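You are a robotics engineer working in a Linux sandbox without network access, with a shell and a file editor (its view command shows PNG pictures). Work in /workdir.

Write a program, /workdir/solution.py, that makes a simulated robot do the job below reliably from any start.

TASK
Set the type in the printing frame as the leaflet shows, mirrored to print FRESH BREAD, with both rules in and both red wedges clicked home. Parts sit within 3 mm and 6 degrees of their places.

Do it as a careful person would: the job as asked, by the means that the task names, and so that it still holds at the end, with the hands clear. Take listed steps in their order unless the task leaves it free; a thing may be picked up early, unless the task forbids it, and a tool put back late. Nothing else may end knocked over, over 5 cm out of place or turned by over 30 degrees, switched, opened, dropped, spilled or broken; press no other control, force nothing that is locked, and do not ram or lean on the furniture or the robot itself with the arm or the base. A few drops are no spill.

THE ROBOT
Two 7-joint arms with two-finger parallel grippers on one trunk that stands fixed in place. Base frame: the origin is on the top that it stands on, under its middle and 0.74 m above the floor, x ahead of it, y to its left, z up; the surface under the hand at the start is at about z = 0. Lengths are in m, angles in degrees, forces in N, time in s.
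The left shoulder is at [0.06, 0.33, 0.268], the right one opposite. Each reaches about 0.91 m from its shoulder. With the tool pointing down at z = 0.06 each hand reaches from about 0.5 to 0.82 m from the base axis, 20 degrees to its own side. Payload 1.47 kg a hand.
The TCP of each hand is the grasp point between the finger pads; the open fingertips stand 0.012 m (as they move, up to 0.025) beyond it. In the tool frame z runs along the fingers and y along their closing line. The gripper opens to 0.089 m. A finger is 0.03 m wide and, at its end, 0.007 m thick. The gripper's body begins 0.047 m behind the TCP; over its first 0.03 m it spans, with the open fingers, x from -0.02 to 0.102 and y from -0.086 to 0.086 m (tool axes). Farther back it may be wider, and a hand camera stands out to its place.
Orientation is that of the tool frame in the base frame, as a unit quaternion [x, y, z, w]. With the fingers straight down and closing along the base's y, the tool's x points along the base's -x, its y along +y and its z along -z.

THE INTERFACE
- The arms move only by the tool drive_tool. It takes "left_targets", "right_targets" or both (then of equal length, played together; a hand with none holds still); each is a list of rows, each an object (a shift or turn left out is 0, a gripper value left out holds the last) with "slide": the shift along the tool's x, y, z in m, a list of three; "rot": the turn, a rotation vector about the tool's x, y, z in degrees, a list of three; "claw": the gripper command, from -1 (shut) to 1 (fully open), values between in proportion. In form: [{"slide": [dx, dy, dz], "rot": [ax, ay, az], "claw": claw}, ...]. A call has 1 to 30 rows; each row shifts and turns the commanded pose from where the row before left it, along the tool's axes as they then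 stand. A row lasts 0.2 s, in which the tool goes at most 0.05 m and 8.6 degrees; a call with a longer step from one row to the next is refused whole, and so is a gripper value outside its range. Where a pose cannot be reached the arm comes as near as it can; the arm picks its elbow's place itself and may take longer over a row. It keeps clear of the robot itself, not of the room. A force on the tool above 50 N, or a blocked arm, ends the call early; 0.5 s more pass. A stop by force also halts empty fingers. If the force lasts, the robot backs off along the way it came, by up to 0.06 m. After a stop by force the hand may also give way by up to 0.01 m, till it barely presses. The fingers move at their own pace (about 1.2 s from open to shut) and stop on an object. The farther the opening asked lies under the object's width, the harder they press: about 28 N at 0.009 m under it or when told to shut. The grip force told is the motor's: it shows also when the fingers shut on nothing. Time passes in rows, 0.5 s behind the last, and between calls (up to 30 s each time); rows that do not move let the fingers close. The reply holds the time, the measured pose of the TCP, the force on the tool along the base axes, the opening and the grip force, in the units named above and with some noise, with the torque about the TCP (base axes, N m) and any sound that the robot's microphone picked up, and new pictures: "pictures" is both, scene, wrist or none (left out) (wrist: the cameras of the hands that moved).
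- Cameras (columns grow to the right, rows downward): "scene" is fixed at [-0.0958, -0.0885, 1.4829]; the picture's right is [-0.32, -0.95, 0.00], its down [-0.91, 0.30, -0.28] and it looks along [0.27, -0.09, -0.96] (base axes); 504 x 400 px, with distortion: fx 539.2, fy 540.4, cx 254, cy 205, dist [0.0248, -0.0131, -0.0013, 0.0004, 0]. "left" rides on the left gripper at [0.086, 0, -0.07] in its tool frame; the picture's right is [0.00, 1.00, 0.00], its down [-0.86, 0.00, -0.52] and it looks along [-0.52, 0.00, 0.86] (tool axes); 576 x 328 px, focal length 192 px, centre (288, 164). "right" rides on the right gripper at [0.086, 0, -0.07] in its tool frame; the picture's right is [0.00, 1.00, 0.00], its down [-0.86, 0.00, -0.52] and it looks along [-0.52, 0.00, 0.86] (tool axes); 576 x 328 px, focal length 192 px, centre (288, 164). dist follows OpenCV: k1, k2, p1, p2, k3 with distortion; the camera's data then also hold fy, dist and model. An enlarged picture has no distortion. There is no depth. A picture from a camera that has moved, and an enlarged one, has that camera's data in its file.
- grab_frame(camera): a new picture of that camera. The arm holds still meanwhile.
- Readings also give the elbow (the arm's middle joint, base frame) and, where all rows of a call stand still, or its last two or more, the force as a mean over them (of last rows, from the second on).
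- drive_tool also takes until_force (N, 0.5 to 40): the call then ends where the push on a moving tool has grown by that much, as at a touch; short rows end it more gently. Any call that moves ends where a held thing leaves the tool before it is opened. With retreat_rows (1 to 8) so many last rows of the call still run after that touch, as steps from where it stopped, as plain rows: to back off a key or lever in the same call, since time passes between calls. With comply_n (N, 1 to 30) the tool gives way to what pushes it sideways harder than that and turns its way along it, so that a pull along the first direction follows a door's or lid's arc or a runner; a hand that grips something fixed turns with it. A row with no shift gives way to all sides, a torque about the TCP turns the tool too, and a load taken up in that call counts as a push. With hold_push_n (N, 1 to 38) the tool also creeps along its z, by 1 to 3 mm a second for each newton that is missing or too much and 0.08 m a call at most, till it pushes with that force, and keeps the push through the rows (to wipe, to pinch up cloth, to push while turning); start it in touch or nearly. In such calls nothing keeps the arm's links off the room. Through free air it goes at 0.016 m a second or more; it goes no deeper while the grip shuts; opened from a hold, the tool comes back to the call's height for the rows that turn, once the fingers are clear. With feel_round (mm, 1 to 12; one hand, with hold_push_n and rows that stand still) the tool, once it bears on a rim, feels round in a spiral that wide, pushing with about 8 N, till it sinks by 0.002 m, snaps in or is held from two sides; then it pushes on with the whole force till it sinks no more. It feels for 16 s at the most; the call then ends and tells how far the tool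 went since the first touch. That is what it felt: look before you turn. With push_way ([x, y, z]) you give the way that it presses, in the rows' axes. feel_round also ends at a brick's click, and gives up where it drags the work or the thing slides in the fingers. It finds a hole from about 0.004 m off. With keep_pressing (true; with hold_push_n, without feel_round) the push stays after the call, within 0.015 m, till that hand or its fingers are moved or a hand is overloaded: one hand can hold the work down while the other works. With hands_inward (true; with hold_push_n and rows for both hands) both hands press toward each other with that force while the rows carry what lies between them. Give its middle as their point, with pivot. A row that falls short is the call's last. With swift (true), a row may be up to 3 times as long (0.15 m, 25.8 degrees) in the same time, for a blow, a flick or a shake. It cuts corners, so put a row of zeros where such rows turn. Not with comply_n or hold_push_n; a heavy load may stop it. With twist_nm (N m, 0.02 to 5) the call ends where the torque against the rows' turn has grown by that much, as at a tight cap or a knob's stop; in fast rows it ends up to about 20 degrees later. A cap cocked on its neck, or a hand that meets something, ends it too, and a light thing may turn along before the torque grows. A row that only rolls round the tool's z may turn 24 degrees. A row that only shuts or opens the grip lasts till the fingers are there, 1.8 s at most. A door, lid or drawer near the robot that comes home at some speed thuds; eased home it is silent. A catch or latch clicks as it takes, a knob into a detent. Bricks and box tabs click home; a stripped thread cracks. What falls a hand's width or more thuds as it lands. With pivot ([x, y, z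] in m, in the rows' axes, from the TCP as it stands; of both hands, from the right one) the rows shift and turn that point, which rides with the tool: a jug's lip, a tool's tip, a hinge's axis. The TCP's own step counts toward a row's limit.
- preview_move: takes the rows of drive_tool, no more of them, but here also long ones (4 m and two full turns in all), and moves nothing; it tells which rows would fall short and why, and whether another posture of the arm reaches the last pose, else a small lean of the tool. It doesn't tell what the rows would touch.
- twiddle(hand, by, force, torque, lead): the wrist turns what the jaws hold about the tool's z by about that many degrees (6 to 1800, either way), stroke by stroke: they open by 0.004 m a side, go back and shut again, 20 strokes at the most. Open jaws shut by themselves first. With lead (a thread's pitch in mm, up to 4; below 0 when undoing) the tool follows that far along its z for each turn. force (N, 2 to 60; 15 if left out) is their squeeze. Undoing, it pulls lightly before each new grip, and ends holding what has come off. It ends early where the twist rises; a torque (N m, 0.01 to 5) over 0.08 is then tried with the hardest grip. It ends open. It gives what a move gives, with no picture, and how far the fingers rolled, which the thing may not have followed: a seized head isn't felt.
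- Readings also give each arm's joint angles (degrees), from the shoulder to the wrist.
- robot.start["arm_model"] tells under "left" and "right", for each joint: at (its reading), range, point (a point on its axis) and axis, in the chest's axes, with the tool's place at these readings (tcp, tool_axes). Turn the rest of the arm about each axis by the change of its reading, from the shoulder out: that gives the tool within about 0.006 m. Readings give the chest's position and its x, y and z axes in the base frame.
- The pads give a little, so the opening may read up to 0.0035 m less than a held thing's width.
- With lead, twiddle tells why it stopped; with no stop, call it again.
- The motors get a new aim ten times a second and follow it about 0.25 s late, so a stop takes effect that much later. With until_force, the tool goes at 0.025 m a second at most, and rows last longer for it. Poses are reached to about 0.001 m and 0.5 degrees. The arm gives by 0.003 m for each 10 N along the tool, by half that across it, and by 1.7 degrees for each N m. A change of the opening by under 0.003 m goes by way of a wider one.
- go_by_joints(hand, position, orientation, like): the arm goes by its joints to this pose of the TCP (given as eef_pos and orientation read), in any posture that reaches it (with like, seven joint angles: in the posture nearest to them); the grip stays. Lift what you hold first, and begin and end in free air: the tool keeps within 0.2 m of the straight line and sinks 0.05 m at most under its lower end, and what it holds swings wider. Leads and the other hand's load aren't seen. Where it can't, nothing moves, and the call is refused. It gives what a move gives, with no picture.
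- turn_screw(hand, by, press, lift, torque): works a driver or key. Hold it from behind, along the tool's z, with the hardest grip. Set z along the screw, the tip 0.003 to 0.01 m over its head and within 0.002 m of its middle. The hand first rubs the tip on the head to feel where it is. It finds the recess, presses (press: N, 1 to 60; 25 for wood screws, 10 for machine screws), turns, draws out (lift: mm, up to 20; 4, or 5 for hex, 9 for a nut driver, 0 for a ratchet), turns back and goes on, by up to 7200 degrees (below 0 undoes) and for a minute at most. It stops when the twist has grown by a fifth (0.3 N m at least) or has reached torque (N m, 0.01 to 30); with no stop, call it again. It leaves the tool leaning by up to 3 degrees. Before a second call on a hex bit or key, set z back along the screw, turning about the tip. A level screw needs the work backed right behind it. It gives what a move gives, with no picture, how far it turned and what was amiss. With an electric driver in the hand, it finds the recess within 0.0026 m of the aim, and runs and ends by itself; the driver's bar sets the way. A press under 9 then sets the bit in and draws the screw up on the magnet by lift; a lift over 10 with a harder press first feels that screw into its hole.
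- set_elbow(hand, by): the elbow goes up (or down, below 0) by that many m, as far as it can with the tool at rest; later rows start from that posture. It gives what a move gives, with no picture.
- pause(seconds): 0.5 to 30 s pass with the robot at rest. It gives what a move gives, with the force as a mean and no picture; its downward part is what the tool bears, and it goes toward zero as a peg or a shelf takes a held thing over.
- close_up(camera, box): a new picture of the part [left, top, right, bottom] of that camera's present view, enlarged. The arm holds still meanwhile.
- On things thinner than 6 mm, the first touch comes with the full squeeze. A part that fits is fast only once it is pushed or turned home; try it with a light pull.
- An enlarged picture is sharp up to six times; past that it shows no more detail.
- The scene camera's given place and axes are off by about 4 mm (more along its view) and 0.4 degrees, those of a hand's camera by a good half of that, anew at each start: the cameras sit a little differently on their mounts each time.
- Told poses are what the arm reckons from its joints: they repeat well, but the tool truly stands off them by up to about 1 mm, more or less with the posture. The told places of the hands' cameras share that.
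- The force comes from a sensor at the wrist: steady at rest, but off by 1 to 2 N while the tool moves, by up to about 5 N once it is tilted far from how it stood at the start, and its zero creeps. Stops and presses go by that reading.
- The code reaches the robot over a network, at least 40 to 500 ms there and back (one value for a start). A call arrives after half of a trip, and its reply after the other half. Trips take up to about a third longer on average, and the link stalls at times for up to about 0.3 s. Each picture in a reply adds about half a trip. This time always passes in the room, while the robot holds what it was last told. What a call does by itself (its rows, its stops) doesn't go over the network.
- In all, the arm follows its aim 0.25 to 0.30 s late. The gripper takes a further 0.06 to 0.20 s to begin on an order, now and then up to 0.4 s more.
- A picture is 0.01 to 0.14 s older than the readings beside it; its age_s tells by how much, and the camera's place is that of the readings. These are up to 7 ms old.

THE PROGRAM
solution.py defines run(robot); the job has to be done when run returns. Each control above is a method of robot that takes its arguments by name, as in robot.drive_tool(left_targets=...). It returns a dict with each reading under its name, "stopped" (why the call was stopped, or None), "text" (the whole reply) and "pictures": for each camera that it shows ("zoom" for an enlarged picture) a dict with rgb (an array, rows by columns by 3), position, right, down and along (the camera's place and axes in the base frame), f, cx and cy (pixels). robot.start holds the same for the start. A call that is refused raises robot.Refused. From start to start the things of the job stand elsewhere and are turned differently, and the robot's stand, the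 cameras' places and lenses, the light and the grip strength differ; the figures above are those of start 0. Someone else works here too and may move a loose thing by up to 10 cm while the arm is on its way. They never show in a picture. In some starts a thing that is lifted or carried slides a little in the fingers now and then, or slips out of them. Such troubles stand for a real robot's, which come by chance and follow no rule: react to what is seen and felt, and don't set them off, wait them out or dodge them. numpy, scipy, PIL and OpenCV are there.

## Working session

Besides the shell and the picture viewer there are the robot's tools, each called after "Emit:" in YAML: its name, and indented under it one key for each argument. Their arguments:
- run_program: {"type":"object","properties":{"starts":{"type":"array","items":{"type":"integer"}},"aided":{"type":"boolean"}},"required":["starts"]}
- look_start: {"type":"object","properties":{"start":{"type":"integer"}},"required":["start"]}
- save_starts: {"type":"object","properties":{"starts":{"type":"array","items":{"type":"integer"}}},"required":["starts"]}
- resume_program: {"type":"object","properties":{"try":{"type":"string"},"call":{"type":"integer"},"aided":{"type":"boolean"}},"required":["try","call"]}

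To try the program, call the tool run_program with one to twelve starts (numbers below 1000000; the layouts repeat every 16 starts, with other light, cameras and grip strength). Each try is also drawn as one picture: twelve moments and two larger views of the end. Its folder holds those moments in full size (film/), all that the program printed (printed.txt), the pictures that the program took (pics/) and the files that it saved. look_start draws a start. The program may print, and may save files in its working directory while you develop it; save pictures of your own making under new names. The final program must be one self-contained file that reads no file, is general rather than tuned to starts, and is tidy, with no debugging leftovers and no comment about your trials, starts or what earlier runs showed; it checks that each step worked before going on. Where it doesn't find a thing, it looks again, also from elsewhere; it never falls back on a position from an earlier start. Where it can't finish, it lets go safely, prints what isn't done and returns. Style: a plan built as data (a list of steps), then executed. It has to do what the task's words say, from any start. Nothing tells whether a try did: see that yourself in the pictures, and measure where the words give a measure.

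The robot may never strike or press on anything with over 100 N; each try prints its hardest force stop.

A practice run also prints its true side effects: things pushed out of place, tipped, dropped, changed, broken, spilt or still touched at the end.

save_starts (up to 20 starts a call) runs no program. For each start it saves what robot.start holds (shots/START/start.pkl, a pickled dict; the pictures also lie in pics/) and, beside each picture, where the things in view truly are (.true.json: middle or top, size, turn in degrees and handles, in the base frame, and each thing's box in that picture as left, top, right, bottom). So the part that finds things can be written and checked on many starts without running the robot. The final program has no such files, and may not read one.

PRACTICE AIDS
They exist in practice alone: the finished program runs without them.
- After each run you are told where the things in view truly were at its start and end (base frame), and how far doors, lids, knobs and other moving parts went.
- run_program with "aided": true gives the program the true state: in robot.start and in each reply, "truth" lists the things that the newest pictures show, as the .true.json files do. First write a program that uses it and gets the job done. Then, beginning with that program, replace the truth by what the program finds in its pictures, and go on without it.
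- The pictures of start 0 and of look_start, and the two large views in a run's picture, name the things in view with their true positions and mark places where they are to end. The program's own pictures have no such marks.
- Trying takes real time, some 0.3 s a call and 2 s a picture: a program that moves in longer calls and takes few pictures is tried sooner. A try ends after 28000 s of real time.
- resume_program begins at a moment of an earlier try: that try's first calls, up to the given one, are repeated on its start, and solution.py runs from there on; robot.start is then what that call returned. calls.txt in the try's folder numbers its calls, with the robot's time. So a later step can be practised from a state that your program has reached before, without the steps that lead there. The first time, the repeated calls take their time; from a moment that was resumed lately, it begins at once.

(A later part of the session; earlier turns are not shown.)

```bash
cd /workdir/dev; cat p0_head.py p2_geom.py p3_vision.py
```

```text
"""Sets FRESH BREAD in the printing frame, as the leaflet shows.

Poses are 4 x 4 matrices in the base frame; lengths are in m and angles in degrees. A part's own
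frame stands at the middle of its foot, with x along the row (to the right) and y up the letter.
"""
from contextlib import suppress
from dataclasses import dataclass, replace
from functools import lru_cache, partial
from itertools import islice, product
from typing import Callable

import cv2
import numpy as np
from scipy.optimize import least_squares
from scipy.spatial.transform import Rotation

# ---------------------------------------------------------------- the things of the job

# Width, depth and height of each body; the ink of letters and rules stands RELIEF above it.
LETTER_WIDTHS = {'F': 0.0264, 'R': 0.0317, 'E': 0.0286, 'S': 0.0297, 'H': 0.0297, 'B': 0.0307,
                 'A': 0.0332, 'D': 0.0308, 'K': 0.0322, 'O': 0.0335, 'P': 0.0288}
SIZES = {letter: (width, 0.036, 0.019) for letter, width in LETTER_WIDTHS.items()}
SIZES.update(rule=(0.1602, 0.012, 0.019), wedge=(0.0199, 0.0357, 0.0207))
RELIEF = 0.0034
STRIPE = (0.1557, 0.004)            # the ink of a rule
WEDGE_FOOT = (0.014, 0.0087)        # width of the wedge's foot and height of its taper
BEVEL = 0.0004

FRAME_SIZE = (0.2166, 0.1844, 0.019)
FRAME_FLOOR = 0.008
FRAME_BEVEL = (0.0007, 0.0016)      # how far it shows on the top and down a wall
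FRAME_MARK = (-0.0201, 0.0201, -0.0892, -0.081)     # left, right, near, far
POCKETS = {                         # their rims as they show
    'far rule': (-0.0753, 0.0874, 0.063, 0.0769),
    'far row': (-0.0870, 0.0835, 0.0081, 0.0466),
    'near row': (-0.0915, 0.0880, -0.0466, -0.0081),
    'near rule': (-0.0753, 0.0874, -0.0769, -0.063),
}
MIDLINES = {'far rule': 0.0699, 'far row': 0.0267, 'near row': -0.0273, 'near rule': -0.0702}
END_GAP, LETTER_GAP = 0.001, 0.0004   # the play at a row's right end and between its letters
LEAFLET = (0.42, 0.30, 22.0)        # width, height along the sheet, lean
TABLE_EDGE = 0.46                   # how far the table goes on behind the frame's middle; a wall stands there

# ---------------------------------------------------------------- geometry


def wrap(angle):
    return (angle + 180) % 360 - 180


def unit(v):
    v = np.asarray(v, float)
    return v / np.maximum(np.linalg.norm(v, axis=-1, keepdims=True), 1e-12)


def pose_of(position=(0, 0, 0), yaw=0.0, pitch=0.0, roll=0.0):
    pose = np.eye(4)
    pose[:3, :3] = Rotation.from_euler('ZYX', [yaw, pitch, roll], degrees=True).as_matrix()
    pose[:3, 3] = position
    return pose


def nudge(step):
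    """The pose for three shifts and a rotation vector in radians."""
    pose = np.eye(4)
    pose[:3, :3] = Rotation.from_rotvec(step[3:6]).as_matrix()
    pose[:3, 3] = step[:3]
    return pose


def offset_of(pose):
    """The inverse of nudge."""
    return np.r_[pose[:3, 3], Rotation.from_matrix(pose[:3, :3]).as_rotvec()]


def inverse(pose):
    return np.linalg.inv(pose)


def carry(pose, points):
    return np.asarray(points, float) @ pose[:3, :3].T + pose[:3, 3]


def shifted(pose, shift):
    """The pose moved along the base axes."""
    return pose_of(shift) @ pose


def yaw_of(pose):
    return np.degrees(np.arctan2(-pose[0, 1], pose[1, 1]))


def tilt_of(pose):
    return np.degrees(np.arccos(np.clip(pose[2, 2], -1, 1)))


def distance(a, b):
    """Level distance between two poses or points."""
    a, b = (np.asarray(p)[:2, 3] if np.ndim(p) == 2 else np.asarray(p)[:2] for p in (a, b))
    return float(np.linalg.norm(a - b))


def box(pose, low, high):
    """A box as a pose at its middle and half its sizes."""
    low, high = np.asarray(low, float), np.asarray(high, float)
    middle = pose.copy()
    middle[:3, 3] = carry(pose, (low + high) / 2)
    return middle, np.abs(high - low) / 2


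def corners(a_box):
    return carry(a_box[0], np.array(list(product((-1, 1), repeat=3))) * a_box[1])


def hidden(eye, points, boxes, margin=0.0):
    """Which points lie behind any of the boxes, seen from the eye."""
    result = np.zeros(len(points), bool)
    for middle, half in boxes:
        start = (eye - middle[:3, 3]) @ middle[:3, :3]
        way = (points - eye) @ middle[:3, :3] + 1e-12
        a, b = (-half - margin - start) / way, (half + margin - start) / way
        enter, leave = np.minimum(a, b).max(1), np.maximum(a, b).min(1)
        result |= (enter < leave) & (enter < 1) & (leave > 0)
    return result


def clearance(boxes, others):
    """The least gap between two sets of boxes, along separating axes; below 0 where they meet."""
    if not boxes or not others:
        return 1.0
    (a, ha), (b, hb) = (map(np.array, zip(*group)) for group in (boxes, others))
    ua, ub = np.broadcast_arrays(a[:, None, :3, :3].swapaxes(2, 3), b[None, :, :3, :3].swapaxes(2, 3))
    crossed = np.cross(ua[:, :, :, None], ub[:, :, None]).reshape(len(a), len(b), 9, 3)
    axes = unit(np.concatenate([ua, ub, crossed + 1e-9], 2))
    apart = np.abs(np.einsum('ijkx,ijx->ijk', axes, a[:, None, :3, 3] - b[None, :, :3, 3]))
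    reach_a = (np.abs(axes @ ua.swapaxes(2, 3)) * ha[:, None, None]).sum(3)
    reach_b = (np.abs(axes @ ub.swapaxes(2, 3)) * hb[None, :, None]).sum(3)
    return float((apart - reach_a - reach_b).max(2).min())


def rectangle(left, right, near, far):
    return np.array([[left, near], [right, near], [right, far], [left, far]])


def centred(width, depth):
    return rectangle(-width / 2, width / 2, -depth / 2, depth / 2)


def along_loops(loops, z, spacing, least=1):
    """Points along level closed loops, the loops' direction there and the normal to their right."""
    points, ways = [], []
    for loop in loops:
        for a, b in zip(loop, np.roll(loop, -1, 0)):
            count = max(least, int(np.linalg.norm(b - a) / spacing))
            for t in (np.arange(count) + 1) / (count + 1):
                points.append(np.r_[a + t * (b - a), z])
                ways.append(np.r_[unit(b - a), 0])
    ways = np.array(ways)
    return np.array(points), ways, np.cross(ways, [0, 0, 1])


def fingertip(opening):
    """How far the fingertips stand beyond the TCP."""
    return float(np.interp(opening, [0, 0.011, 0.022, 0.036, 0.047, 0.058, 0.089],
                           [0.0242, 0.025, 0.025, 0.0244, 0.0232, 0.0212, 0.012]))


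def finger_boxes(tool, opening):
    tip, inner = fingertip(opening), opening / 2
    sections = [(0.012, inner, inner + 0.007, tip - 0.004, tip),
                (0.015, inner, inner + 0.007, tip - 0.017, tip - 0.004),
                (0.015, inner, inner + 0.012, tip - 0.036, tip - 0.017),
                (0.016, inner, inner + 0.026, tip - 0.052, tip - 0.036),
                (0.020, 0.02, inner + 0.042, -0.085, tip - 0.052)]
    return [box(tool, (-x, side * y0, z0), (x, side * y1, z1))
            for x, y0, y1, z0, z1 in sections for side in (-1, 1)]


def palm_box(tool):
    return box(tool, (-0.04, -0.055, -0.25), (0.04, 0.055, -0.066))


def gripper_boxes(tool, opening):
    camera = box(tool, (0.04, -0.026, -0.12), (0.104, 0.026, -0.05))
    return finger_boxes(tool, opening) + [palm_box(tool), camera]


def part_box(kind, pose):
    width, depth, height = SIZES[kind]
    top = height + (0 if kind == 'wedge' else RELIEF)
    return box(pose, (-width / 2, -depth / 2, 0), (width / 2, depth / 2, top))


FACES = {'foot': pose_of(), 'left side': pose_of(pitch=-90), 'right side': pose_of(pitch=90),
         'near end': pose_of(roll=90), 'far end': pose_of(roll=-90), 'top': pose_of(pitch=180)}


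def face_of(pose):
    """The face that a part lies on."""
    return max(FACES, key=lambda face: FACES[face][2, :3] @ pose[2, :3])


def better_faces(kind, face):
    """The faces a quarter turn nearer to upright. A rule, too long to hold by its ends, has to stand on one."""
    if face == 'top' or (kind == 'rule' and face.endswith('end')):
        return ['left side', 'right side'] + ([] if kind == 'rule' else ['near end', 'far end'])
    return [] if face == 'foot' else ['foot']


@lru_cache(None)
def laid(kind, face):
    """A part lying on one of its faces at the origin: its pose, and its sizes along the base axes."""
    tips = corners(part_box(kind, FACES[face]))
    low, high = tips.min(0), tips.max(0)
    return shifted(FACES[face], (*-(low + high)[:2] / 2, -low[2])), high - low


def footing(kind, pose):
    """The pose of the patch of ground that a part lies on."""
    return pose @ inverse(laid(kind, face_of(pose))[0])


def levelled(kind, pose):
    """The pose of a part, without a tilt too small to be told from none."""
    ground = footing(kind, pose)
    return pose if tilt_of(ground) > 3.5 else pose_of(ground[:3, 3], yaw_of(ground)) @ inverse(ground) @ pose


def frame_box(frame):
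    width, depth, height = FRAME_SIZE
    return box(frame, (-width / 2, -depth / 2, 0), (width / 2, depth / 2, height))


def leaflet_box(foot):
    width, height, lean = LEAFLET
    return box(foot @ pose_of(roll=-lean), (-width / 2 - 0.015, -0.005, 0), (width / 2 + 0.015, 0.14, height))

# ---------------------------------------------------------------- pictures


class View:
    """A picture with its camera, and the boxes that stand between the camera and the table."""

    def __init__(self, picture, mount=np.eye(4), screens=()):
        self.rgb = np.asarray(picture['rgb'], np.float32)
        self.told = np.eye(4)
        axes = np.column_stack([picture[name] for name in ('right', 'down', 'along')])
        self.told[:3, :3] = Rotation.from_matrix(axes).as_matrix()
        self.told[:3, 3] = picture['position']
        self.camera = self.told @ mount
        self.f = picture['f']
        self.centre = np.array([picture['cx'], picture['cy']]) - 0.5
        self.screens = list(screens)

    @property
    def eye(self):
        return self.camera[:3, 3]

    def project(self, points, camera=None):
        camera = self.camera if camera is None else camera
        local = (np.asarray(points, float) - camera[:3, 3]) @ camera[:3, :3]
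        return self.centre + self.f * local[..., :2] / np.maximum(local[..., 2:], 1e-3)

    def sees(self, points, others=(), margin=0.001):
        points = np.atleast_2d(points)
        pixels = self.project(points)
        inside = ((pixels > 2) & (pixels < np.array(self.rgb.shape[1::-1]) - 3)).all(1)
        return inside & ~hidden(self.eye, points, self.screens + list(others), margin)

    def pixel_size(self, point):
        return float(np.linalg.norm(point - self.eye)) / self.f

    def sample(self, image, pixels):
        pixels = pixels.astype(np.float32)
        return cv2.remap(image, pixels[..., 0], pixels[..., 1], cv2.INTER_LINEAR,
                         borderMode=cv2.BORDER_REPLICATE)

    def flatten(self, pose, half, step, image=None):
        """The colours on the xy plane of a pose (rows along its y), and the points they stand for."""
        image = self.rgb if image is None else image
        xs, ys = (np.arange(-round(h / step), round(h / step) + 1) * step for h in half)
        points = carry(pose, np.stack(np.broadcast_arrays(xs[None], ys[:, None], 0.0), -1))
        blur = max(0.3, 0.4 * step / self.pixel_size(pose[:3, 3]))
        return self.sample(cv2.GaussianBlur(image, (0, 0), blur), self.project(points)), points


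def warmth(rgb):
    return (rgb[..., 0] - rgb[..., 2]) / (rgb[..., 0] + rgb[..., 2] + 30)


def redness(rgb):
    red, green, blue = np.moveaxis(np.log(rgb + 10), -1, 0)
    return red - green - np.maximum(green - blue, 0)


def woodness(rgb):
    red, green, blue = np.moveaxis(np.log(rgb + 10), -1, 0)
    return 2 * green - red - blue


def yellowness(rgb):
    red, green, blue = np.moveaxis(np.log(rgb + 10), -1, 0)
    return green - blue - 2 * np.abs(red - green)


# ---------------------------------------------------------------- fitting outlines


@dataclass
class Edges:
    """Points on a model's edges. A mix of the colours falls across each, going `outward`."""
    points: np.ndarray
    ways: np.ndarray
    outward: np.ndarray
    mix: np.ndarray

    def __getitem__(self, keep):
        return Edges(self.points[keep], self.ways[keep], self.outward[keep], self.mix[keep])

    def __add__(self, other):
        return Edges(*(np.vstack([a, b]) for a, b in zip(vars(self).values(), vars(other).values())))


def edges_of(points, ways, outward, mix):
    return Edges(points, ways, outward, np.tile(np.array(mix, float), (len(points), 1)))


WOOD_MIX, RED_MIX, GREY_MIX, YELLOW_MIX = (1, 0, -0.9), (0.7, -1.4, 0.7), (0.33, 0.34, 0.33), (0.2, 0.2, -0.3)


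@lru_cache(None)
def ink_loops(kind):
    if kind == 'rule':
        return [centred(*STRIPE)]
    return [np.array([pair.split(',') for pair in loop.split()], float) * 1e-4
            for loop in GLYPHS[kind].split('|')]


@lru_cache(None)
def ink_map(kind):
    image = np.zeros((240, 900), np.uint8)
    cv2.fillPoly(image, [np.round((loop / 2e-4 + [450, 120]) * 16).astype(np.int32)
                         for loop in ink_loops(kind)], 1, shift=4)
    return image


def inked(kind, points):
    columns = np.clip(np.round(points[..., 0] / 2e-4 + 450).astype(int), 0, 899)
    rows = np.clip(np.round(points[..., 1] / 2e-4 + 120).astype(int), 0, 239)
    return ink_map(kind)[rows, columns] > 0


def at_height(eye, points, z):
    """Where the rays from the eye through the points cross the height z."""
    return eye + (points - eye) * ((z - eye[2]) / (points[..., 2:] - eye[2]))


def behind_ink(kind, eye, points):
    """Whether the rays from the eye through these points meet the raised ink."""
    return np.any([inked(kind, at_height(eye, points, SIZES[kind][2] + z)) for z in np.linspace(0, RELIEF, 3)], 0)


def shows_wood(kind, eye, points):
    """Whether the rays from the eye through these points end on the bare top of the body."""
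    width, depth, height = SIZES[kind]
    on_top = (np.abs(at_height(eye, points, height)[..., :2]) < [width / 2, depth / 2]).all(-1)
    return on_top & ~behind_ink(kind, eye, points)


def silhouette(tips, eye, mix):
    """The outline of the convex body with these corners, as seen from the eye."""
    middle = tips.mean(0)
    ahead = unit(middle - eye)
    across = unit(np.cross(ahead, [0.3, 0.5, 0.1]))
    flat = (tips - eye) @ np.array([across, np.cross(ahead, across)]).T / ((tips - eye) @ ahead)[:, None]
    hull = tips[cv2.convexHull(flat.astype(np.float32), returnPoints=False)[:, 0]]
    points, ways = [], []
    for a, b in zip(hull, np.roll(hull, -1, 0)):
        count = min(40, int(np.linalg.norm(np.cross(b - a, ahead)) / 0.0015))
        points += [a + (b - a) * (i + 1) / (count + 1) for i in range(count)]
        ways += [unit(b - a)] * count
    points, ways = np.array(points), np.array(ways)
    outward = unit(np.cross(ways, points - eye))
    outward *= np.sign(((points - middle) * outward).sum(1))[:, None]
    return edges_of(points, ways, outward, mix)


@lru_cache(None)
def body_corners(kind):
    width, depth, height = SIZES[kind]
    if kind == 'wedge':
        section = [(WEDGE_FOOT[0], 0), (width, WEDGE_FOOT[1]), (width, height - BEVEL), (width - 2 * BEVEL, height)]
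< truncated lines 393-515 >
...of a letter or rule agree with its ink, from -1 to 1."""
    width, depth, height = SIZES[kind]
    rgb, points = view.flatten(pose @ pose_of((0, 0, height)), (width / 2 - 0.001, depth / 2 - 0.001), 0.0005)
    seen = view.sees(points.reshape(-1, 3), margin=-0.0005)
    wood = shows_wood(kind, carry(inverse(pose), view.eye), carry(inverse(pose), points))
    wood = cv2.GaussianBlur(wood.astype(np.float32), (0, 0), 1.0).ravel()[seen]
    if seen.mean() < 0.6 or wood.std() < 0.05:
        return 0.0
    return float(np.nan_to_num(np.corrcoef(wood, (rgb[..., 0] - 0.7 * rgb[..., 2]).ravel()[seen])[0, 1]))


# ---------------------------------------------------------------- finding things

RESTING = (0.01, 0.01, 0.004, 4, 4, 10)
SHIFTS = (0, -0.004, 0.004, -0.008, 0.008, -0.012, 0.012)


@lru_cache(None)
def templates(step):
    """Small top views of every letter and of a stretch of rule, all the way round."""
    side = int(0.05 / step) | 1
    ticks = (np.arange(4 * side) - (4 * side - 1) / 2) * step / 4
    plane = np.stack(np.broadcast_arrays(ticks[None], ticks[:, None], 0.0), -1)
    names, masks, shades = [], [], []
    for kind in [*GLYPHS, 'rule']:
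        half = np.minimum(np.array(SIZES[kind][:2]) / 2, 0.024)
        for yaw in np.arange(0, 180, step * 2500) if kind == 'rule' else np.arange(0, 360, step * 5000):
            points = carry(pose_of(yaw=-yaw), plane)
            mask, wood = (cv2.resize(layer.astype(np.float32), (side, side), interpolation=cv2.INTER_AREA)
                          for layer in ((np.abs(points[..., :2]) < half).all(-1), ~inked(kind, points)))
            shade = wood - np.average(wood, weights=mask)
            names.append((kind, yaw))
            masks.append(mask.ravel() / mask.sum())
            shades.append((mask * shade).ravel() / np.sqrt(mask.sum() * (mask * shade ** 2).sum()))
    return side, names, np.array(masks).T, np.array(shades).T


def correlate(rgb, wanted, step):
    """How well each template fits at each wanted pixel of a top view."""
    side, _, masks, shades = templates(step)
    padded = np.pad(warmth(rgb), side // 2, mode='edge')
    patches = np.lib.stride_tricks.sliding_window_view(padded, (side, side))[wanted].reshape(-1, side * side)
    return patches @ shades / np.sqrt(np.maximum(patches ** 2 @ masks - (patches @ masks) ** 2, 0) + 0.03 ** 2)


def match_type(view, spot, reach=0.015):
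    """The likeliest letters or rule near a spot, as (score, kind, pose), best first."""
    step = 0.0015
    rgb, points = view.flatten(pose_of(spot + [0, 0, 0.0215]), (reach + 0.026,) * 2, step)
    wanted = np.linalg.norm(points[..., :2] - spot[:2], axis=-1) < reach
    scores = correlate(rgb, wanted, step)
    best = {}
    for index in np.argsort(-scores.max(0))[:60]:
        kind, yaw = templates(step)[1][index]
        x, y, _ = points[wanted][scores[:, index].argmax()]
        best.setdefault(kind, (float(scores[:, index].max()), kind, pose_of((x, y, spot[2]), yaw)))
    return list(best.values())


def read_letter(view, matches):
    """Fits the best matches both ways up; returns the best (likeness, kind, pose, support)."""
    readings = []
    for score, kind, guess in matches[:3]:
        if kind != 'rule' and score > max(0.4, matches[0][0] - 0.15):
            for flip in (0, 180) if kind in 'SH' else (0,):
                pose, support = fit(view, kind, guess @ pose_of(yaw=flip), RESTING)
                readings.append((likeness(view, kind, pose), kind, pose, support))
    return max(readings, key=lambda reading: reading[0], default=(0.0, None, None, 0.0))


def blobs(mask, points, least, step):
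    """The level rectangles round the patches of a mask, as (middle, length, width, yaw), largest first."""
    count, labels, stats, _ = cv2.connectedComponentsWithStats(mask.astype(np.uint8))
    result = []
    for label in 1 + np.argsort(-stats[1:, cv2.CC_STAT_AREA]):
        if stats[label, cv2.CC_STAT_AREA] * step ** 2 >= least:
            middle, (a, b), yaw = cv2.minAreaRect(points[labels == label][:, :2].astype(np.float32) * 1000)
            result.append((np.array(middle) / 1000, max(a, b) / 1000, min(a, b) / 1000, yaw + 90 * (b > a)))
    return result


def top_view(view, middle, half, step, z):
    """The picture laid flat at a height: colours, their places, and which of them are in sight."""
    rgb, points = view.flatten(pose_of((middle[0], middle[1], z)), half, step)
    return rgb, points, view.sees(points.reshape(-1, 3), margin=0.002).reshape(points.shape[:2])


def spots_in(view, middle, half):
    """Places that look like a wedge ('wedge') or like a letter or rule ('type'), the clearest first."""
    step = 0.0025
    rgb, points, seen = top_view(view, middle, np.add(half, 0.03), step, 0.0235)
    warm = warmth(rgb)
    busy = cv2.blur(np.abs(warm - cv2.blur(warm, (5, 5))), (7, 7)) > 0.01
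    wanted = busy & (cv2.erode(seen.astype(np.uint8), np.ones((11, 11), np.uint8), borderValue=0) > 0)
    scores = np.zeros(wanted.shape, np.float32)
    scores[wanted] = correlate(rgb, wanted, step).max(1, initial=0)
    peaks = (scores >= cv2.dilate(scores, np.ones((15, 15), np.uint8))) & (scores > 0.55)
    return ([('wedge', np.r_[blob[0], 0.0235]) for blob in blobs((redness(rgb) > 0.36) & seen, points, 4e-4, step)]
            + [('type', point) for point in points[peaks][np.argsort(-scores[peaks])]])


def read_rule(view, stretch):
    """Follows a stretch of rule to both its ends; returns (likeness, pose, support)."""
    length, width, height = SIZES['rule']
    step = 0.001
    rgb, points = view.flatten(stretch @ pose_of((0, 0, height + 0.002)), (length + 0.01, 0.025), step)
    seen = view.sees(points.reshape(-1, 3)).reshape(points.shape[:2])
    shade = rgb[..., 0] - 0.7 * rgb[..., 2]
    best = (-np.inf, stretch)
    for yaw in np.arange(-5, 5.1, 1.0):
        turn = cv2.getRotationMatrix2D((shade.shape[1] // 2, shade.shape[0] // 2), yaw, 1)
        image, known = (cv2.warpAffine(a, turn, shade.shape[::-1]) for a in (shade, seen.astype(np.float32)))
        sides = np.roll(image, 4, 0), np.roll(image, -4, 0)
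        stripe = np.clip(np.maximum(*sides) * 0.3 + np.minimum(*sides) * 0.7 - image, -10, 25) * known
        sums = cv2.blur(stripe, (int(STRIPE[0] / step), 1), borderType=cv2.BORDER_CONSTANT)
        row, column = np.unravel_index(sums[18:-18].argmax(), sums[18:-18].shape)
        if sums[row + 18, column] > best[0]:
            shift = (np.array([column, row + 18]) - np.array(shade.shape[::-1]) // 2) * step
            best = (sums[row + 18, column], stretch @ pose_of(yaw=yaw) @ pose_of((*shift, 0)))
    pose, support = best_fit(view, 'rule', best[1], (0.01, 0.01, 0.004, 2, 3, 5), SHIFTS)
    return likeness(view, 'rule', pose), pose, support


def marks_in(view):
    """Yellow patches of about the size of the frame's mark."""
    step = 0.001
    rgb, points, seen = top_view(view, view.eye, (0.4, 0.4), step, FRAME_SIZE[2])
    return [(middle, yaw) for middle, length, width, yaw in blobs((yellowness(rgb) > 0.4) & seen, points, 1.2e-4, step)
            if 0.03 < length < 0.052 and width < 0.018]


def read_frame(view, middle, yaw):
    """The frame that a yellow mark belongs to, as (pose, support)."""
    behind = pose_of((0, -np.mean(FRAME_MARK[2:]), 0))
    fits = [fit(view, 'frame', pose_of((*middle, 0), yaw + turn) @ behind, (0.01, 0.01, 0.003, 0.3, 0.3, 5),
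                (0.006, 0.005, 0.003, 0.002, 0.001)) for turn in (-3, 3, 177, 183)]
    return max(fits, key=lambda result: result[1])


def read_leaflet(view, frame):
    """The middle of the leaflet's foot, where pale paper meets the table behind the frame."""
    step, best = 0.002, (-np.inf, None)
    for yaw in np.arange(-12, 12.1, 1.5):
        area = frame @ pose_of((0, 0.26, 0), yaw)
        rgb, points = view.flatten(area, (0.36, 0.12), step)
        seen = view.sees(points.reshape(-1, 3)).reshape(points.shape[:2])
        pale = np.log(rgb[..., 0] + 10) - 2 * np.maximum(warmth(rgb) - 0.2, 0)
        rise = np.clip(pale[4:] - pale[:-4], -0.25, 0.25) - 0.1
        sums = cv2.blur(rise * (seen[4:] & seen[:-4]), (int(LEAFLET[0] / step), 3), borderType=cv2.BORDER_CONSTANT)
        row, column = np.unravel_index(sums.argmax(), sums.shape)
        if sums[row, column] > best[0]:
            best = (float(sums[row, column]), pose_of((*points[row + 2, column, :2], 0), yaw_of(area)))
    return best


# ---------------------------------------------------------------- wedges, and parts that have fallen over


def contrast(view, middle, half, step):
    """A top view with wood as 1, ink and red as -1 and the background as 0; its places, and which are in sight."""
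    rgb, points, seen = top_view(view, middle, half, step, middle[2])
    level = np.median(woodness(rgb)[seen]) if seen.any() else 0.0
    shade = np.clip((woodness(view.rgb) - level) / 0.22, -1, 1).astype(np.float32)
    return view.flatten(pose_of(middle), half, step, shade)[0] * seen, points, seen


def lumps_in(view, middle, half, known):
    """Patches of bare wood outside the known boxes, which may be letters or rules that have fallen over."""
    step = 0.002
    shade, points, seen = contrast(view, np.r_[middle, 0.015], np.add(half, 0.03), step)
    covered = hidden(view.eye, at_height(view.eye, points.reshape(-1, 3), 0.0), known, 0.002).reshape(seen.shape)
    wood = ((cv2.blur(shade, (3, 3)) > 0.35) & ~covered).astype(np.uint8)
    solid = cv2.morphologyEx(wood, cv2.MORPH_OPEN, np.ones((7, 7), np.uint8))
    return [('type', np.r_[blob[0], 0.015]) for blob in blobs(solid, points, 3e-4, step)]


def sketch(kind, pose, eye, middle, shape, step):
    """How a part would show in such a top view."""
    def outline(points):
        flat = (at_height(eye, carry(pose, points), middle[2]) - middle)[:, :2] / step
        return np.round((flat + (np.array(shape[::-1]) - 1) / 2) * 64).astype(np.int32) + 24

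    height = SIZES[kind][2]
    layers = [([cv2.convexHull(outline(body_corners(kind)))], 0 if kind == 'wedge' else 200)]
    if kind != 'wedge':
        layers += [([outline(np.c_[loop, np.full(len(loop), height + z)]) for loop in ink_loops(kind)], 0)
                   for z in np.linspace(0.0005, RELIEF, 5)]
    image = np.full(np.multiply(shape, 4), 100, np.uint8)
    for loops, value in layers if carry(inverse(pose), eye)[2] > height else layers[::-1]:
        cv2.fillPoly(image, loops, value, shift=4)
    return cv2.resize(image, shape[::-1], interpolation=cv2.INTER_AREA).astype(np.float32) / 100 - 1


def surroundings(image, step):
    """Where a sketch shows something, and a margin about it."""
    return cv2.dilate((image != 0).astype(np.uint8), np.ones((int(0.012 / step) | 1,) * 2, np.uint8))


def fit_sketch(views, kind, guess, height=0.004, rocking=1.0):
    """Moves a part from its guess until its sketches agree with the pictures; returns (likeness, pose)."""
    step, middle, targets = 0.0008, part_box(kind, guess)[0][:3, 3], []
    spread = np.r_[0.01, 0.01, height, np.radians([rocking, rocking, 30])]

    def pose_at(state):
        return pose_of(middle) @ nudge(state * spread) @ pose_of(-middle) @ guess

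    def standard(image, mask):
        values = cv2.GaussianBlur(image, (0, 0), 1.2)[mask]
        return unit(values - values.mean())

    def misses(state):
        return np.concatenate([state / 22] + [
            standard(sketch(kind, pose_at(state), eye, middle, mask.shape, step), mask) - target
            for eye, mask, target in targets])

    for view in views:
        tips = at_height(view.eye, corners(part_box(kind, guess)), middle[2]) - middle
        shade, _, seen = contrast(view, middle, np.abs(tips[:, :2]).max(0) + 0.012, step)
        mask = (surroundings(sketch(kind, guess, view.eye, middle, shade.shape, step), step) > 0) & seen
        if mask.sum() > 400:
            targets.append((view.eye, mask, standard(shade, mask)))
    if not targets:
        return 0.0, guess
    state = np.zeros(6)
    probes = np.diag(np.r_[0.0005, 0.0005, 0.001, np.radians([0.06 / max(SIZES[kind])] * 3)] / spread)
    for _ in range(7):
        slopes = np.column_stack([(misses(state + d) - misses(state - d)) / (2 * d.sum()) for d in probes])
        state = state - np.linalg.lstsq(slopes, misses(state), rcond=None)[0]
    return 1 - (misses(state) ** 2).sum() / (2 * len(targets)), pose_at(state)


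def match_sketch(views, kind, spot, face):
    """The likeliest poses of a part that lies on some face near a spot of the ground, as (score, pose)."""
    lying, size = laid(kind, face)
    step, half, reach, turn = (0.002, 0.1, 0.07, 3) if kind == 'rule' else (0.0015, 0.043, 0.03, 10)
    middle, shape, matches = spot + [0, 0, size[2] / 2], (int(2 * half / step) | 1,) * 2, []
    shades = [contrast(view, middle, (half + reach,) * 2, step)[0] for view in views]
    for yaw in range(0, 360, turn):
        images = [sketch(kind, pose_of(spot, yaw) @ lying, view.eye, middle, shape, step) for view in views]
        scores = sum(np.nan_to_num(cv2.matchTemplate(shade, image, cv2.TM_CCOEFF, mask=surroundings(image, step)))
                     / np.linalg.norm(image) for shade, image in zip(shades, images))
        _, score, _, place = cv2.minMaxLoc(scores)
        shift = (np.array(place) - (np.array(scores.shape) - 1) / 2) * step
        matches.append((score, yaw, pose_of(spot + np.r_[shift, 0], yaw) @ lying))
    return [(score, pose) for score, yaw, pose in matches
            if score == max(other for other, turned, _ in matches if abs(wrap(turned - yaw)) < 50)]


def read_wedge(view, spot):
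    """An upright wedge near a spot of the ground, as (likeness, pose, support)."""
    _, guess = max(match_sketch([view], 'wedge', spot, 'foot'), key=lambda match: match[0])
    like, guess = fit_sketch([view], 'wedge', guess, height=0.002, rocking=0.3)
    return (like, *fit(view, 'wedge', guess, (0.004, 0.004, 0.002, 0.7, 0.7, 10)))


def read_fallen(views, kind, spot):
    """A part near a spot of the ground, on whichever face it lies and maybe leaning, as (likeness, pose)."""
    def merit(reading):
        """A wedge's faces are so alike that a close fit of its edges has to count as well."""
        like, pose = reading
        supports = (fit(view, kind, pose, (0.002, 0.002, 0.001, 1, 1, 2))[1] for view in views)
        return like + 0.04 * (kind == 'wedge' and sum(supports) > 0.88 * len(views))

    faces = {'rule': ('foot', 'near end'), 'wedge': ('foot', 'left side', 'near end', 'top')}.get(kind, FACES)
    matches = sorted((match for face in faces for match in match_sketch(views, kind, spot, face)), key=lambda m: -m[0])
    flat = sorted((fit_sketch(views, kind, pose) for _, pose in matches[:12]), key=merit, reverse=True)
    leaning = max((fit_sketch(views, kind, pose, rocking=20) for _, pose in flat[:6]), key=merit)
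    return leaning if merit(leaning) > merit(flat[0]) + 0.03 else flat[0]
```

```bash
cd /workdir/dev; cat p4_arm.py p5_table.py p7_plan.py tail.py
```

```text
# ---------------------------------------------------------------- the arms

DOWN = np.diag([-1.0, 1.0, -1.0, 1.0])      # the tool pointing down, closing along y
WIDEST = 0.0888
BEARING, RADIUS, HEIGHT, TWIST = range(4)   # the first entries of a stance; three of lean follow


class Trouble(Exception):
    """Something did not go as it should, maybe leaving a part astray about some spot."""

    def __init__(self, message, spot=None):
        super().__init__(message)
        self.spot = spot


class Lost(Trouble):
    """A part is nowhere to be seen."""


def gap_between(a, b):
    """How far two poses lie apart, in m and in degrees."""
    step = offset_of(inverse(a) @ b)
    return float(np.linalg.norm(step[:3])), float(np.degrees(np.linalg.norm(step[3:])))


def rows_along(poses, stride, turn=8.0):
    """The rows of drive_tool that lead straight from each pose to the next."""
    rows = []
    for a, b in zip(poses, poses[1:]):
        length, angle = gap_between(a, b)
        count = int(max(1, np.ceil(length / stride), np.ceil(angle / turn)))
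        between = [nudge(offset_of(inverse(a) @ b) * i / count) for i in range(count + 1)]
        steps = [offset_of(inverse(p) @ q) for p, q in zip(between, between[1:])]
        rows += [{'slide': step[:3].tolist(), 'rot': np.degrees(step[3:]).tolist()} for step in steps]
    return rows


class Arm:
    """One arm with its readings, its moves and its camera."""

    def __init__(self, robot, side):
        self.robot, self.side = robot, side
        self.sign = 1 if side == 'left' else -1
        self.shoulder = np.array(robot.start['arm_model'][side]['point'][0][:2])
        self.clicked = False        # whether a click was heard since this was last cleared
        self.note(robot.start)
        self.plain = robot.start['pictures'][side]
        self.camera = inverse(self.tool) @ View(self.plain).told
        self.size = np.array(self.plain['rgb'].shape[1::-1])
        self.mount = np.eye(4)      # how the camera sits off its told place
        self.load = None            # the part in the fingers, with its pose in the tool frame

    def note(self, reply):
        self.reply = reply
        self.tool = pose_of(reply[self.side + '_eef_pos'])
        self.tool[:3, :3] = Rotation.from_quat(reply[self.side + '_orientation']).as_matrix()
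        self.opening = reply[self.side + '_grip_width']
        self.clicked |= any(line.startswith('heard') and ('snap' in line or 'click' in line)
                            for line in reply.get('text', '').splitlines())
        joints = reply[self.side + '_joint angles']
        self.roll = self.sign * joints[6]
        self.swivel = abs(joints[2])        # how far the elbow has wandered out of the arm's upright plane

    def stance(self, tool=None):
        """A tool pose as bearing and radius from the shoulder, height, twist against the bearing, and lean."""
        near = self.roll if tool is None else 0.0
        tool = self.tool if tool is None else tool
        x, y = tool[:2, 3] - self.shoulder
        bearing, yaw = np.degrees(np.arctan2(y, x)), yaw_of(tool)
        lean = offset_of(inverse(pose_of(yaw=yaw) @ DOWN) @ tool)[3:]
        return np.r_[bearing, np.hypot(x, y), tool[2, 3], near + wrap(yaw - bearing - 180 - near), np.degrees(lean)]

    def tool_at(self, stance):
        bearing, radius, height, twist, *lean = stance
        spot = carry(pose_of((*self.shoulder, height), bearing), (radius, 0, 0))
        return pose_of(spot, bearing + 180 + twist) @ DOWN @ nudge(np.r_[0, 0, 0, np.radians(lean)])

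    def swing(self, stances):
        """The tool poses on the way through some stances, the first left out; closer together with a load."""
        stride, turn = (0.025, 6.0) if self.load else (0.04, 7.5)
        poses = []
        for a, b in zip(stances, stances[1:]):
            change = b - a
            length = np.linalg.norm([np.radians(change[BEARING]) * max(a[RADIUS], b[RADIUS]), *change[1:3]])
            angle = np.linalg.norm([change[BEARING] + change[TWIST], *change[4:]])
            count = int(np.ceil(max(length / stride, angle / turn, abs(change[TWIST]) / (1.5 * turn))))
            poses += [self.tool_at(a + change * (i + 1) / count) for i in range(count)]
        return poses

    def drive(self, rows, **options):
        """Plays rows; tells whether they ran to their end."""
        for first in range(0, len(rows), 30):
            self.note(self.robot.drive_tool(**{self.side + '_targets': rows[first:first + 30]}, **options))
            if self.reply['stopped']:
                return False
        return True

    def follow(self, poses, stride=0.048, **options):
        return self.drive(rows_along([self.tool, *poses], stride), **options)

    def rise(self, height):
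        self.follow([shifted(self.tool, (0, 0, height))], 0.008)

    def settle(self, tool, slack=(0.001, 0.001, 0.001, 0.6), tries=3):
        """Works off what the joints' play leaves of the way to a pose, along the tool's x, y, z and in turn."""
        limits = np.r_[slack[:3], np.radians([0.6, 0.6, slack[3]])]
        for _ in range(tries):
            error = offset_of(inverse(self.tool) @ tool)
            if (np.abs(error) <= limits).all():
                break
            self.follow([self.tool @ nudge(np.where(np.abs(error) > 0.6 * limits, 0.7 * error, 0))], 0.004)

    def reaches(self, poses):
        """Whether the arm could go through these poses from where it is."""
        keep = np.unique(np.linspace(0, len(poses) - 1, 30).round().astype(int))
        rows = rows_along([self.tool] + [poses[i] for i in keep], 4.0, 180.0)
        try:
            return 'short' not in self.robot.preview_move(**{self.side + '_targets': rows})['text']
        except self.robot.Refused:
            return False

    def straighten(self):
        """Brings the elbow back over the line from the shoulder to the hand, which stays where it is."""
        bearing, _, _, twist = self.stance()[:4]
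        try:
            self.note(self.robot.go_by_joints(
                hand=self.side, position=self.tool[:3, 3].tolist(),
                orientation=Rotation.from_matrix(self.tool[:3, :3]).as_quat().tolist(),
                like=[-self.sign * bearing, -20, 0, 115, 0, 90, self.sign * twist]))
        except self.robot.Refused:
            pass        # the arm can go on working as it stands

    def open_to(self, opening):
        self.drive([{'claw': float(np.clip(2 * opening / WIDEST - 1, -1, 1))}])

    def boxes(self, tool, opening):
        """The room that the gripper, its load and the forearm take."""
        wrist = carry(tool, (0, 0, -0.25))
        x, y = self.shoulder - wrist[:2]
        forearm = box(pose_of(wrist, np.degrees(np.arctan2(y, x))), (-0.04, -0.06, -0.045), (0.3, 0.06, 0.05))
        load = [part_box(self.load.kind, tool @ self.load.pose)] if self.load else []
        return gripper_boxes(tool, opening) + load, forearm

    def outlook(self, screens=()):
        """The camera's present view, for working out where things will show."""
        view = View(self.plain, screens=gripper_boxes(self.tool, self.opening)[:-1] + list(screens))
        view.camera = self.tool @ self.camera @ self.mount
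        return view

    def enlarge(self, window, screens=()):
        reply = self.robot.close_up(camera=self.side, box=[int(round(edge)) for edge in window])
        return View(reply['pictures']['zoom'], self.mount, self.outlook(screens).screens)

    def look(self, points, screens=()):
        """An enlarged picture of the part of the camera's view that holds these points."""
        pixels = np.clip(self.outlook().project(points), 0, self.size)
        span = self.size * np.clip((np.ptp(pixels, axis=0) / self.size).max(), 1 / 6, 1)
        low = np.clip((pixels.min(0) + pixels.max(0) - span) / 2, 0, self.size - span)
        return self.enlarge(np.r_[low, low + span], screens)


# ---------------------------------------------------------------- the table


@dataclass(eq=False)
class Part:
    kind: str
    pose: np.ndarray

    @property
    def box(self):
        return part_box(self.kind, self.pose)


@dataclass(frozen=True)
class Place:
    """Where a part belongs: its pocket, and how far to the right of the frame's middle."""
    kind: str
    pocket: str
    x: float

    def __str__(self):
        return f'the {self.kind} in the {self.pocket.replace("rule", "slot")}'

    def pose(self, frame):
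        return frame @ pose_of((self.x, MIDLINES[self.pocket], FRAME_FLOOR))


def column(middle, radius, low, high):
    """Boxes that make up a round column."""
    half = np.array([0.95, 0.39]) * radius
    return [box(pose_of((*middle, 0), yaw), (*-half, low), (*half, high)) for yaw in (0, 45, 90, 135)]


def around(spot, reach, height=0.03):
    return corners(box(pose_of((spot[0], spot[1], 0)), (-reach, -reach, 0), (reach, reach, height)))


class Table:
    """What is known of the things on the table."""

    def __init__(self, shoulders):
        self.frame = self.leaflet = None
        self.loose, self.set = [], {}
        self.views = []
        self.top = box(np.eye(4), (-1, -1.5, -0.05), (1.5, 1.5, -0.001))
        self.stands = column((0, 0), 0.05, 0, 0.06) + [box(np.eye(4), (-0.11, -0.03, 0.06), (0.07, 0.03, 0.11))]
        for shoulder in shoulders:
            self.stands += column(shoulder, 0.065, 0, 0.33)

    def backdrop(self):
        """The leaflet and the wall behind it."""
        if self.leaflet is None:
            return []
        return [leaflet_box(self.leaflet), box(self.frame, (-1, TABLE_EDGE, 0), (1, TABLE_EDGE + 0.5, 1))]

    def tall(self):
        return self.stands + self.backdrop()

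    def parts(self, but=None):
        return [part.box for part in (*self.loose, *self.set.values()) if part is not but]

    def low(self, but=None):
        return self.parts(but) + [self.top] + ([] if self.frame is None else [frame_box(self.frame)])

    def note(self, kind, pose):
        """Enters a part that was seen, in place of what was thought to lie there."""
        part = Part(kind, pose)
        if clearance([part.box], [other.box for other in self.set.values()]) < -0.007:
            return None
        self.loose = [other for other in self.loose if clearance([other.box], [part.box]) > -0.005] + [part]
        return part

    def forget(self, spot):
        """Drops the loose parts about a spot where something went wrong."""
        self.loose = [part for part in self.loose if clearance([part.box], column(spot[:2], 0.04, 0, 0.05)) > 0]

    def lying(self, kind):
        return [part for part in self.loose if part.kind == kind]

    def on_frame(self, spot):
        return bool((np.abs(carry(inverse(self.frame), (*spot[:2], 0))[:2]) < np.array(FRAME_SIZE[:2]) / 2).all())

    def ground_under(self, eye, point):
        """The spot of the ground under something that shows at a point of a top view."""
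        ground = 0.014 if self.on_frame(point) else 0.002
        return at_height(eye, point, ground + point[2] - 0.002) - [0, 0, point[2] - 0.002]

    def known(self, eye, point, doubted=()):
        """Whether the ray from the eye through a point meets the middle of a part that is known for sure."""
        for middle, half in (part.box for part in (*self.loose, *self.set.values()) if part not in doubted):
            hit = at_height(eye, point, middle[2, 3] + 0.005)
            if (np.abs(carry(inverse(middle), hit)) < np.maximum(half - 0.004, 0.009)).all():
                return True
        return False

    def bare(self, pose, half):
        """Whether the latest picture that shows this patch of the table shows nothing on it."""
        for view in self.views[::-1]:
            if view.sees(carry(pose, np.c_[centred(*(2 * np.array(half))), np.zeros(4)])).all():
                rgb, points = view.flatten(pose, half, 0.002)
                if view.sees(points.reshape(-1, 3)).all():
                    shade = cv2.GaussianBlur(np.log(rgb + 10), (0, 0), 1.0)
                    steps = max(np.abs(shade[3:] - shade[:-3]).max(), np.abs(shade[:, 3:] - shade[:, :-3]).max())
                    return steps < 0.12
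        return False


def calibrate(sightings, frame):
    """How a camera sits on its mount and where the frame stands, from (told camera, frame as seen) pairs."""
    def poses(state):
        return nudge(state[:6]), frame @ nudge(np.r_[state[6:8], 0, 0, 0, state[8]])

    def misses(state):
        mount, pose = poses(state)
        errors = [offset_of(inverse(pose) @ told @ mount @ seen) / [5e-4, 5e-4, 3e-4, 0.004, 0.004, 0.001]
                  for told, seen in sightings]
        return np.concatenate([*errors, state[:3] / 0.0025, state[3:6] / 0.004])

    return poses(least_squares(misses, np.zeros(9), x_scale=1e-3, loss='soft_l1', f_scale=2).x)


# ---------------------------------------------------------------- the plan


@dataclass(frozen=True)
class Step:
    name: str
    action: Callable
    arguments: tuple = ()


def places_in_order():
    """The leaflet's order: each row from the right, so that it prints mirrored; the wedges; the rules."""
    letters, wedges, rules = [], [], []
    for side, word in (('far', 'FRESH'), ('near', 'BREAD')):
        left, right = POCKETS[side + ' row'][:2]
        edge = right - END_GAP + LETTER_GAP
        for kind in word:
            edge -= LETTER_GAP + SIZES[kind][0]
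            letters.append(Place(kind, side + ' row', edge + SIZES[kind][0] / 2))
        wedges.append(Place('wedge', side + ' row', (left + edge) / 2))
        rules.append(Place('rule', side + ' rule', float(np.mean(POCKETS[side + ' rule'][:2]))))
    return letters + wedges + rules


def make_plan(job):
    return [
        Step('raise the hands', job.clear_hands),
        Step('find the frame', job.find_frame),
        *(Step(f'calibrate the {arm.side} camera', job.calibrate, (arm,)) for arm in job.arms),
        Step('find the parts', job.find_parts),
        *(Step(f'set {place}', job.set_part, (place,)) for place in job.places),
        Step('check the whole frame', job.proofread),
        Step('take the hands away', job.clear_hands),
    ]


def run(robot):
    job = Job(robot, places_in_order())
    plan = make_plan(job)
    for number, step in enumerate(plan):
        try:
            step.action(*step.arguments)
        except (Trouble, robot.Refused) as error:
            print(f'Cannot {step.name}: {error}.')
            print('Not done: ' + '; '.join(step.name for step in plan[number:]) + '.')
            for action in (job.unload, partial(job.unload, tries=0), job.clear_hands):
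                with suppress(Trouble, robot.Refused):
                    action()
            return
    print('FRESH BREAD is set and locked.')


# ================================================================ development logging
import pickle, sys, time, traceback
np.set_printoptions(precision=2, suppress=True, linewidth=220, legacy='1.25')
_LOG = {'fits': [], 'job': None}
_out = open('log.txt', 'w')
def _p(*a):
    print(*a, file=_out); _out.flush()
_print = print
def print(*a, **k):
    _print(*a, **k)
    if 'file' not in k: _print('##', *a, file=_out)
def _fmt(x):
    if isinstance(x, np.ndarray) and x.shape == (4, 4): return '<%.4f %.4f %.4f y%.1f t%.1f>' % (*x[:3, 3], yaw_of(x), tilt_of(x))
    if isinstance(x, Arm): return x.side
    if isinstance(x, Move): return 'Move(%.1f %s %s %s %s)' % (x.strain, x.arm.side, x.hold, _fmt(x.start), _fmt(x.end))
    if isinstance(x, Part): return 'Part(%s %s)' % (x.kind, _fmt(x.pose))
    if isinstance(x, (tuple, list)): return '(' + ', '.join(map(_fmt, x[:6])) + ')'
    if callable(x): return 'fn'
    if isinstance(x, float): return '%.4f' % x
    return str(x)
def _trace(cls, name, enter=False):
    f = getattr(cls, name)
    def g(self, *a, **k):
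        if enter: _p('>', name, _fmt(a), 't=%.0f cpu=%.0f' % (max(x.reply['clock'] for x in _LOG['job'].arms), time.process_time()), 'sw', [round(x.swivel) for x in _LOG['job'].arms])
        r = f(self, *a, **k)
        if not enter or r is not None: _p('  <', name, '' if enter else _fmt(a), '->', _fmt(r))
        return r
    setattr(cls, name, g)
for _n in ('pick', 'insert', 'put_down', 'find_parts', 'set_part', 'calibrate', 'examine', 'proofread'): _trace(Job, _n, True)
for _n in ('identify', 'sits_well'): _trace(Job, _n)
_init = Job.__init__
def _init2(self, robot, *a):
    _init(self, robot, *a); _LOG['job'] = self
Job.__init__ = _init2
_cal = calibrate
def calibrate(s, f):
    m, p = _cal(s, f); d = offset_of(m)
    _p('   mount', len(s), d[:3] * 1000, np.degrees(d[3:]), 'frame', _fmt(p), 'res', [tuple(np.round(offset_of(inverse(p) @ t @ m @ x)[:3] * 1000, 1)) for t, x in s], 'leaflet', _fmt(_LOG['job'].table.leaflet))
    return m, p
def _logged(f):
    def g(view, kind, guess, freedom, *a, **k):
        pose, sup = f(view, kind, guess, freedom, *a, **k)
        who = sys._getframe(1).f_code.co_name
        if who.startswith(('sight', 'shows')):
            d = offset_of(inverse(guess) @ pose); _p('    fit', who, kind, 'pic', view.number, d[:3] * 1000, np.degrees(d[3:]), 'sup %.2f' % sup)
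            _LOG['fits'].append((who, kind, view.number, guess, pose, sup))
        return pose, sup
    return g
fit, best_fit = _logged(fit), _logged(best_fit)
_rf = read_fallen
def read_fallen(views, kind, spot):
    del _SK[:]; s, p = _rf(views, kind, spot)
    _p('    fallen', kind, [v.number for v in views], '%.3f' % s, face_of(p), _fmt(footing(kind, p)), '|', ', '.join('%s %.3f t%.0f' % (face_of(q), x, tilt_of(footing(kind, q))) for x, q in sorted(_SK, key=lambda r: -r[0])[:7]))
    _LOG['fits'].append(('fallen', kind, [v.number for v in views], spot, p, s))
    return s, p
_SK = []
_fs = fit_sketch
def fit_sketch(views, kind, guess, *a, **k):
    s, p = _fs(views, kind, guess, *a, **k)
    _SK.append((s, p))
    if 'height' in k and 'rocking' not in k: _p('    sketch', kind, [v.number for v in views], k, '%.3f' % s, face_of(p), _fmt(footing(kind, p)))
    return s, p
_enl = Arm.enlarge
_PICS = []
def _enl2(self, *a, **k):
    v = _enl(self, *a, **k); v.number = len(_PICS)
    _PICS.append(dict(jpg=cv2.imencode('.png', v.rgb.astype(np.uint8))[1], told=v.told, mount=self.mount, f=v.f, centre=v.centre, screens=v.screens, tool=self.tool.copy(), opening=self.opening, who=[sys._getframe(i).f_code.co_name for i in (1, 2)]))
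    return v
Arm.enlarge = _enl2
_drive = Arm.drive
def _drive2(self, rows, **o):
    r = _drive(self, rows, **o)
    extra = [l for l in self.reply['text'].split('\n') if not l.startswith(('clock', 'left_', 'right_', 'chest', 'stopped in row'))and l.strip() and 'joints allow' not in l]
    if o or not r or extra:
        _p('    drive', len(rows), {k: v for k, v in o.items() if k != 'push_way'}, _fmt(self.tool), 'F', self.reply[self.side + '_contact_force'], 'w', self.opening, (self.reply['stopped'] or '').replace('stopped in ', '').replace('the force on the tool changed by as much as was asked', 'TOUCH').split('; the comm')[0][:110], extra or '')
    return r
Arm.drive = _drive2
_settle = Arm.settle
def _settle2(self, tool, *a):
    t = self.reply['clock']; _settle(self, tool, *a); d = offset_of(inverse(tool) @ self.tool)
    if a: _p('    settle', d[:3] * 1000, np.degrees(d[3:]), '%.1fs' % (self.reply['clock'] - t))
Arm.settle = _settle2
_reaches = Arm.reaches
def _reaches2(self, poses):
    r = _reaches(self, poses)
    key = (self.side, tuple(self.stance(poses[-1]).round(1)))
    if not r and key != _LOG.get('last'): _p('    unreachable', self.side, self.stance()[:4], '->', self.stance(poses[-1]))
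    _LOG['last'] = key
    return r
Arm.reaches = _reaches2
_straighten = Arm.straighten
def _straighten2(self):
    j, t = self.reply[self.side + '_joint angles'], self.reply['clock']; _straighten(self)
    _p('    straighten', self.side, j, '->', self.reply[self.side + '_joint angles'], '%.1fs' % (self.reply['clock'] - t), self.reply['stopped'])
Arm.straighten = _straighten2
_route = Job.route
def _route2(self, arm, tool, beyond=(), **k):
    r = _route(self, arm, tool, beyond, **k)
    if r is not None and arm.load and max(p[2, 3] for p in r) > 0.11: _p('    HIGH CARRY', max(p[2, 3] for p in r), arm.stance()[:4], '->', arm.stance(tool)[:4])
    return r
Job.route = _route2
_run = run
def run(robot):
    try:
        _run(robot)
    except Exception:
        _p(traceback.format_exc()); raise
    finally:
        t = _LOG['job'].table
        pickle.dump(dict(pics=_PICS, fits=_LOG['fits'], frame=t.frame, leaflet=t.leaflet, loose=[(p.kind, p.pose) for p in t.loose], set=[(k.kind, k.pocket, k.x, p.pose) for k, p in t.set.items()]), open('dump.pkl', 'wb'))
```

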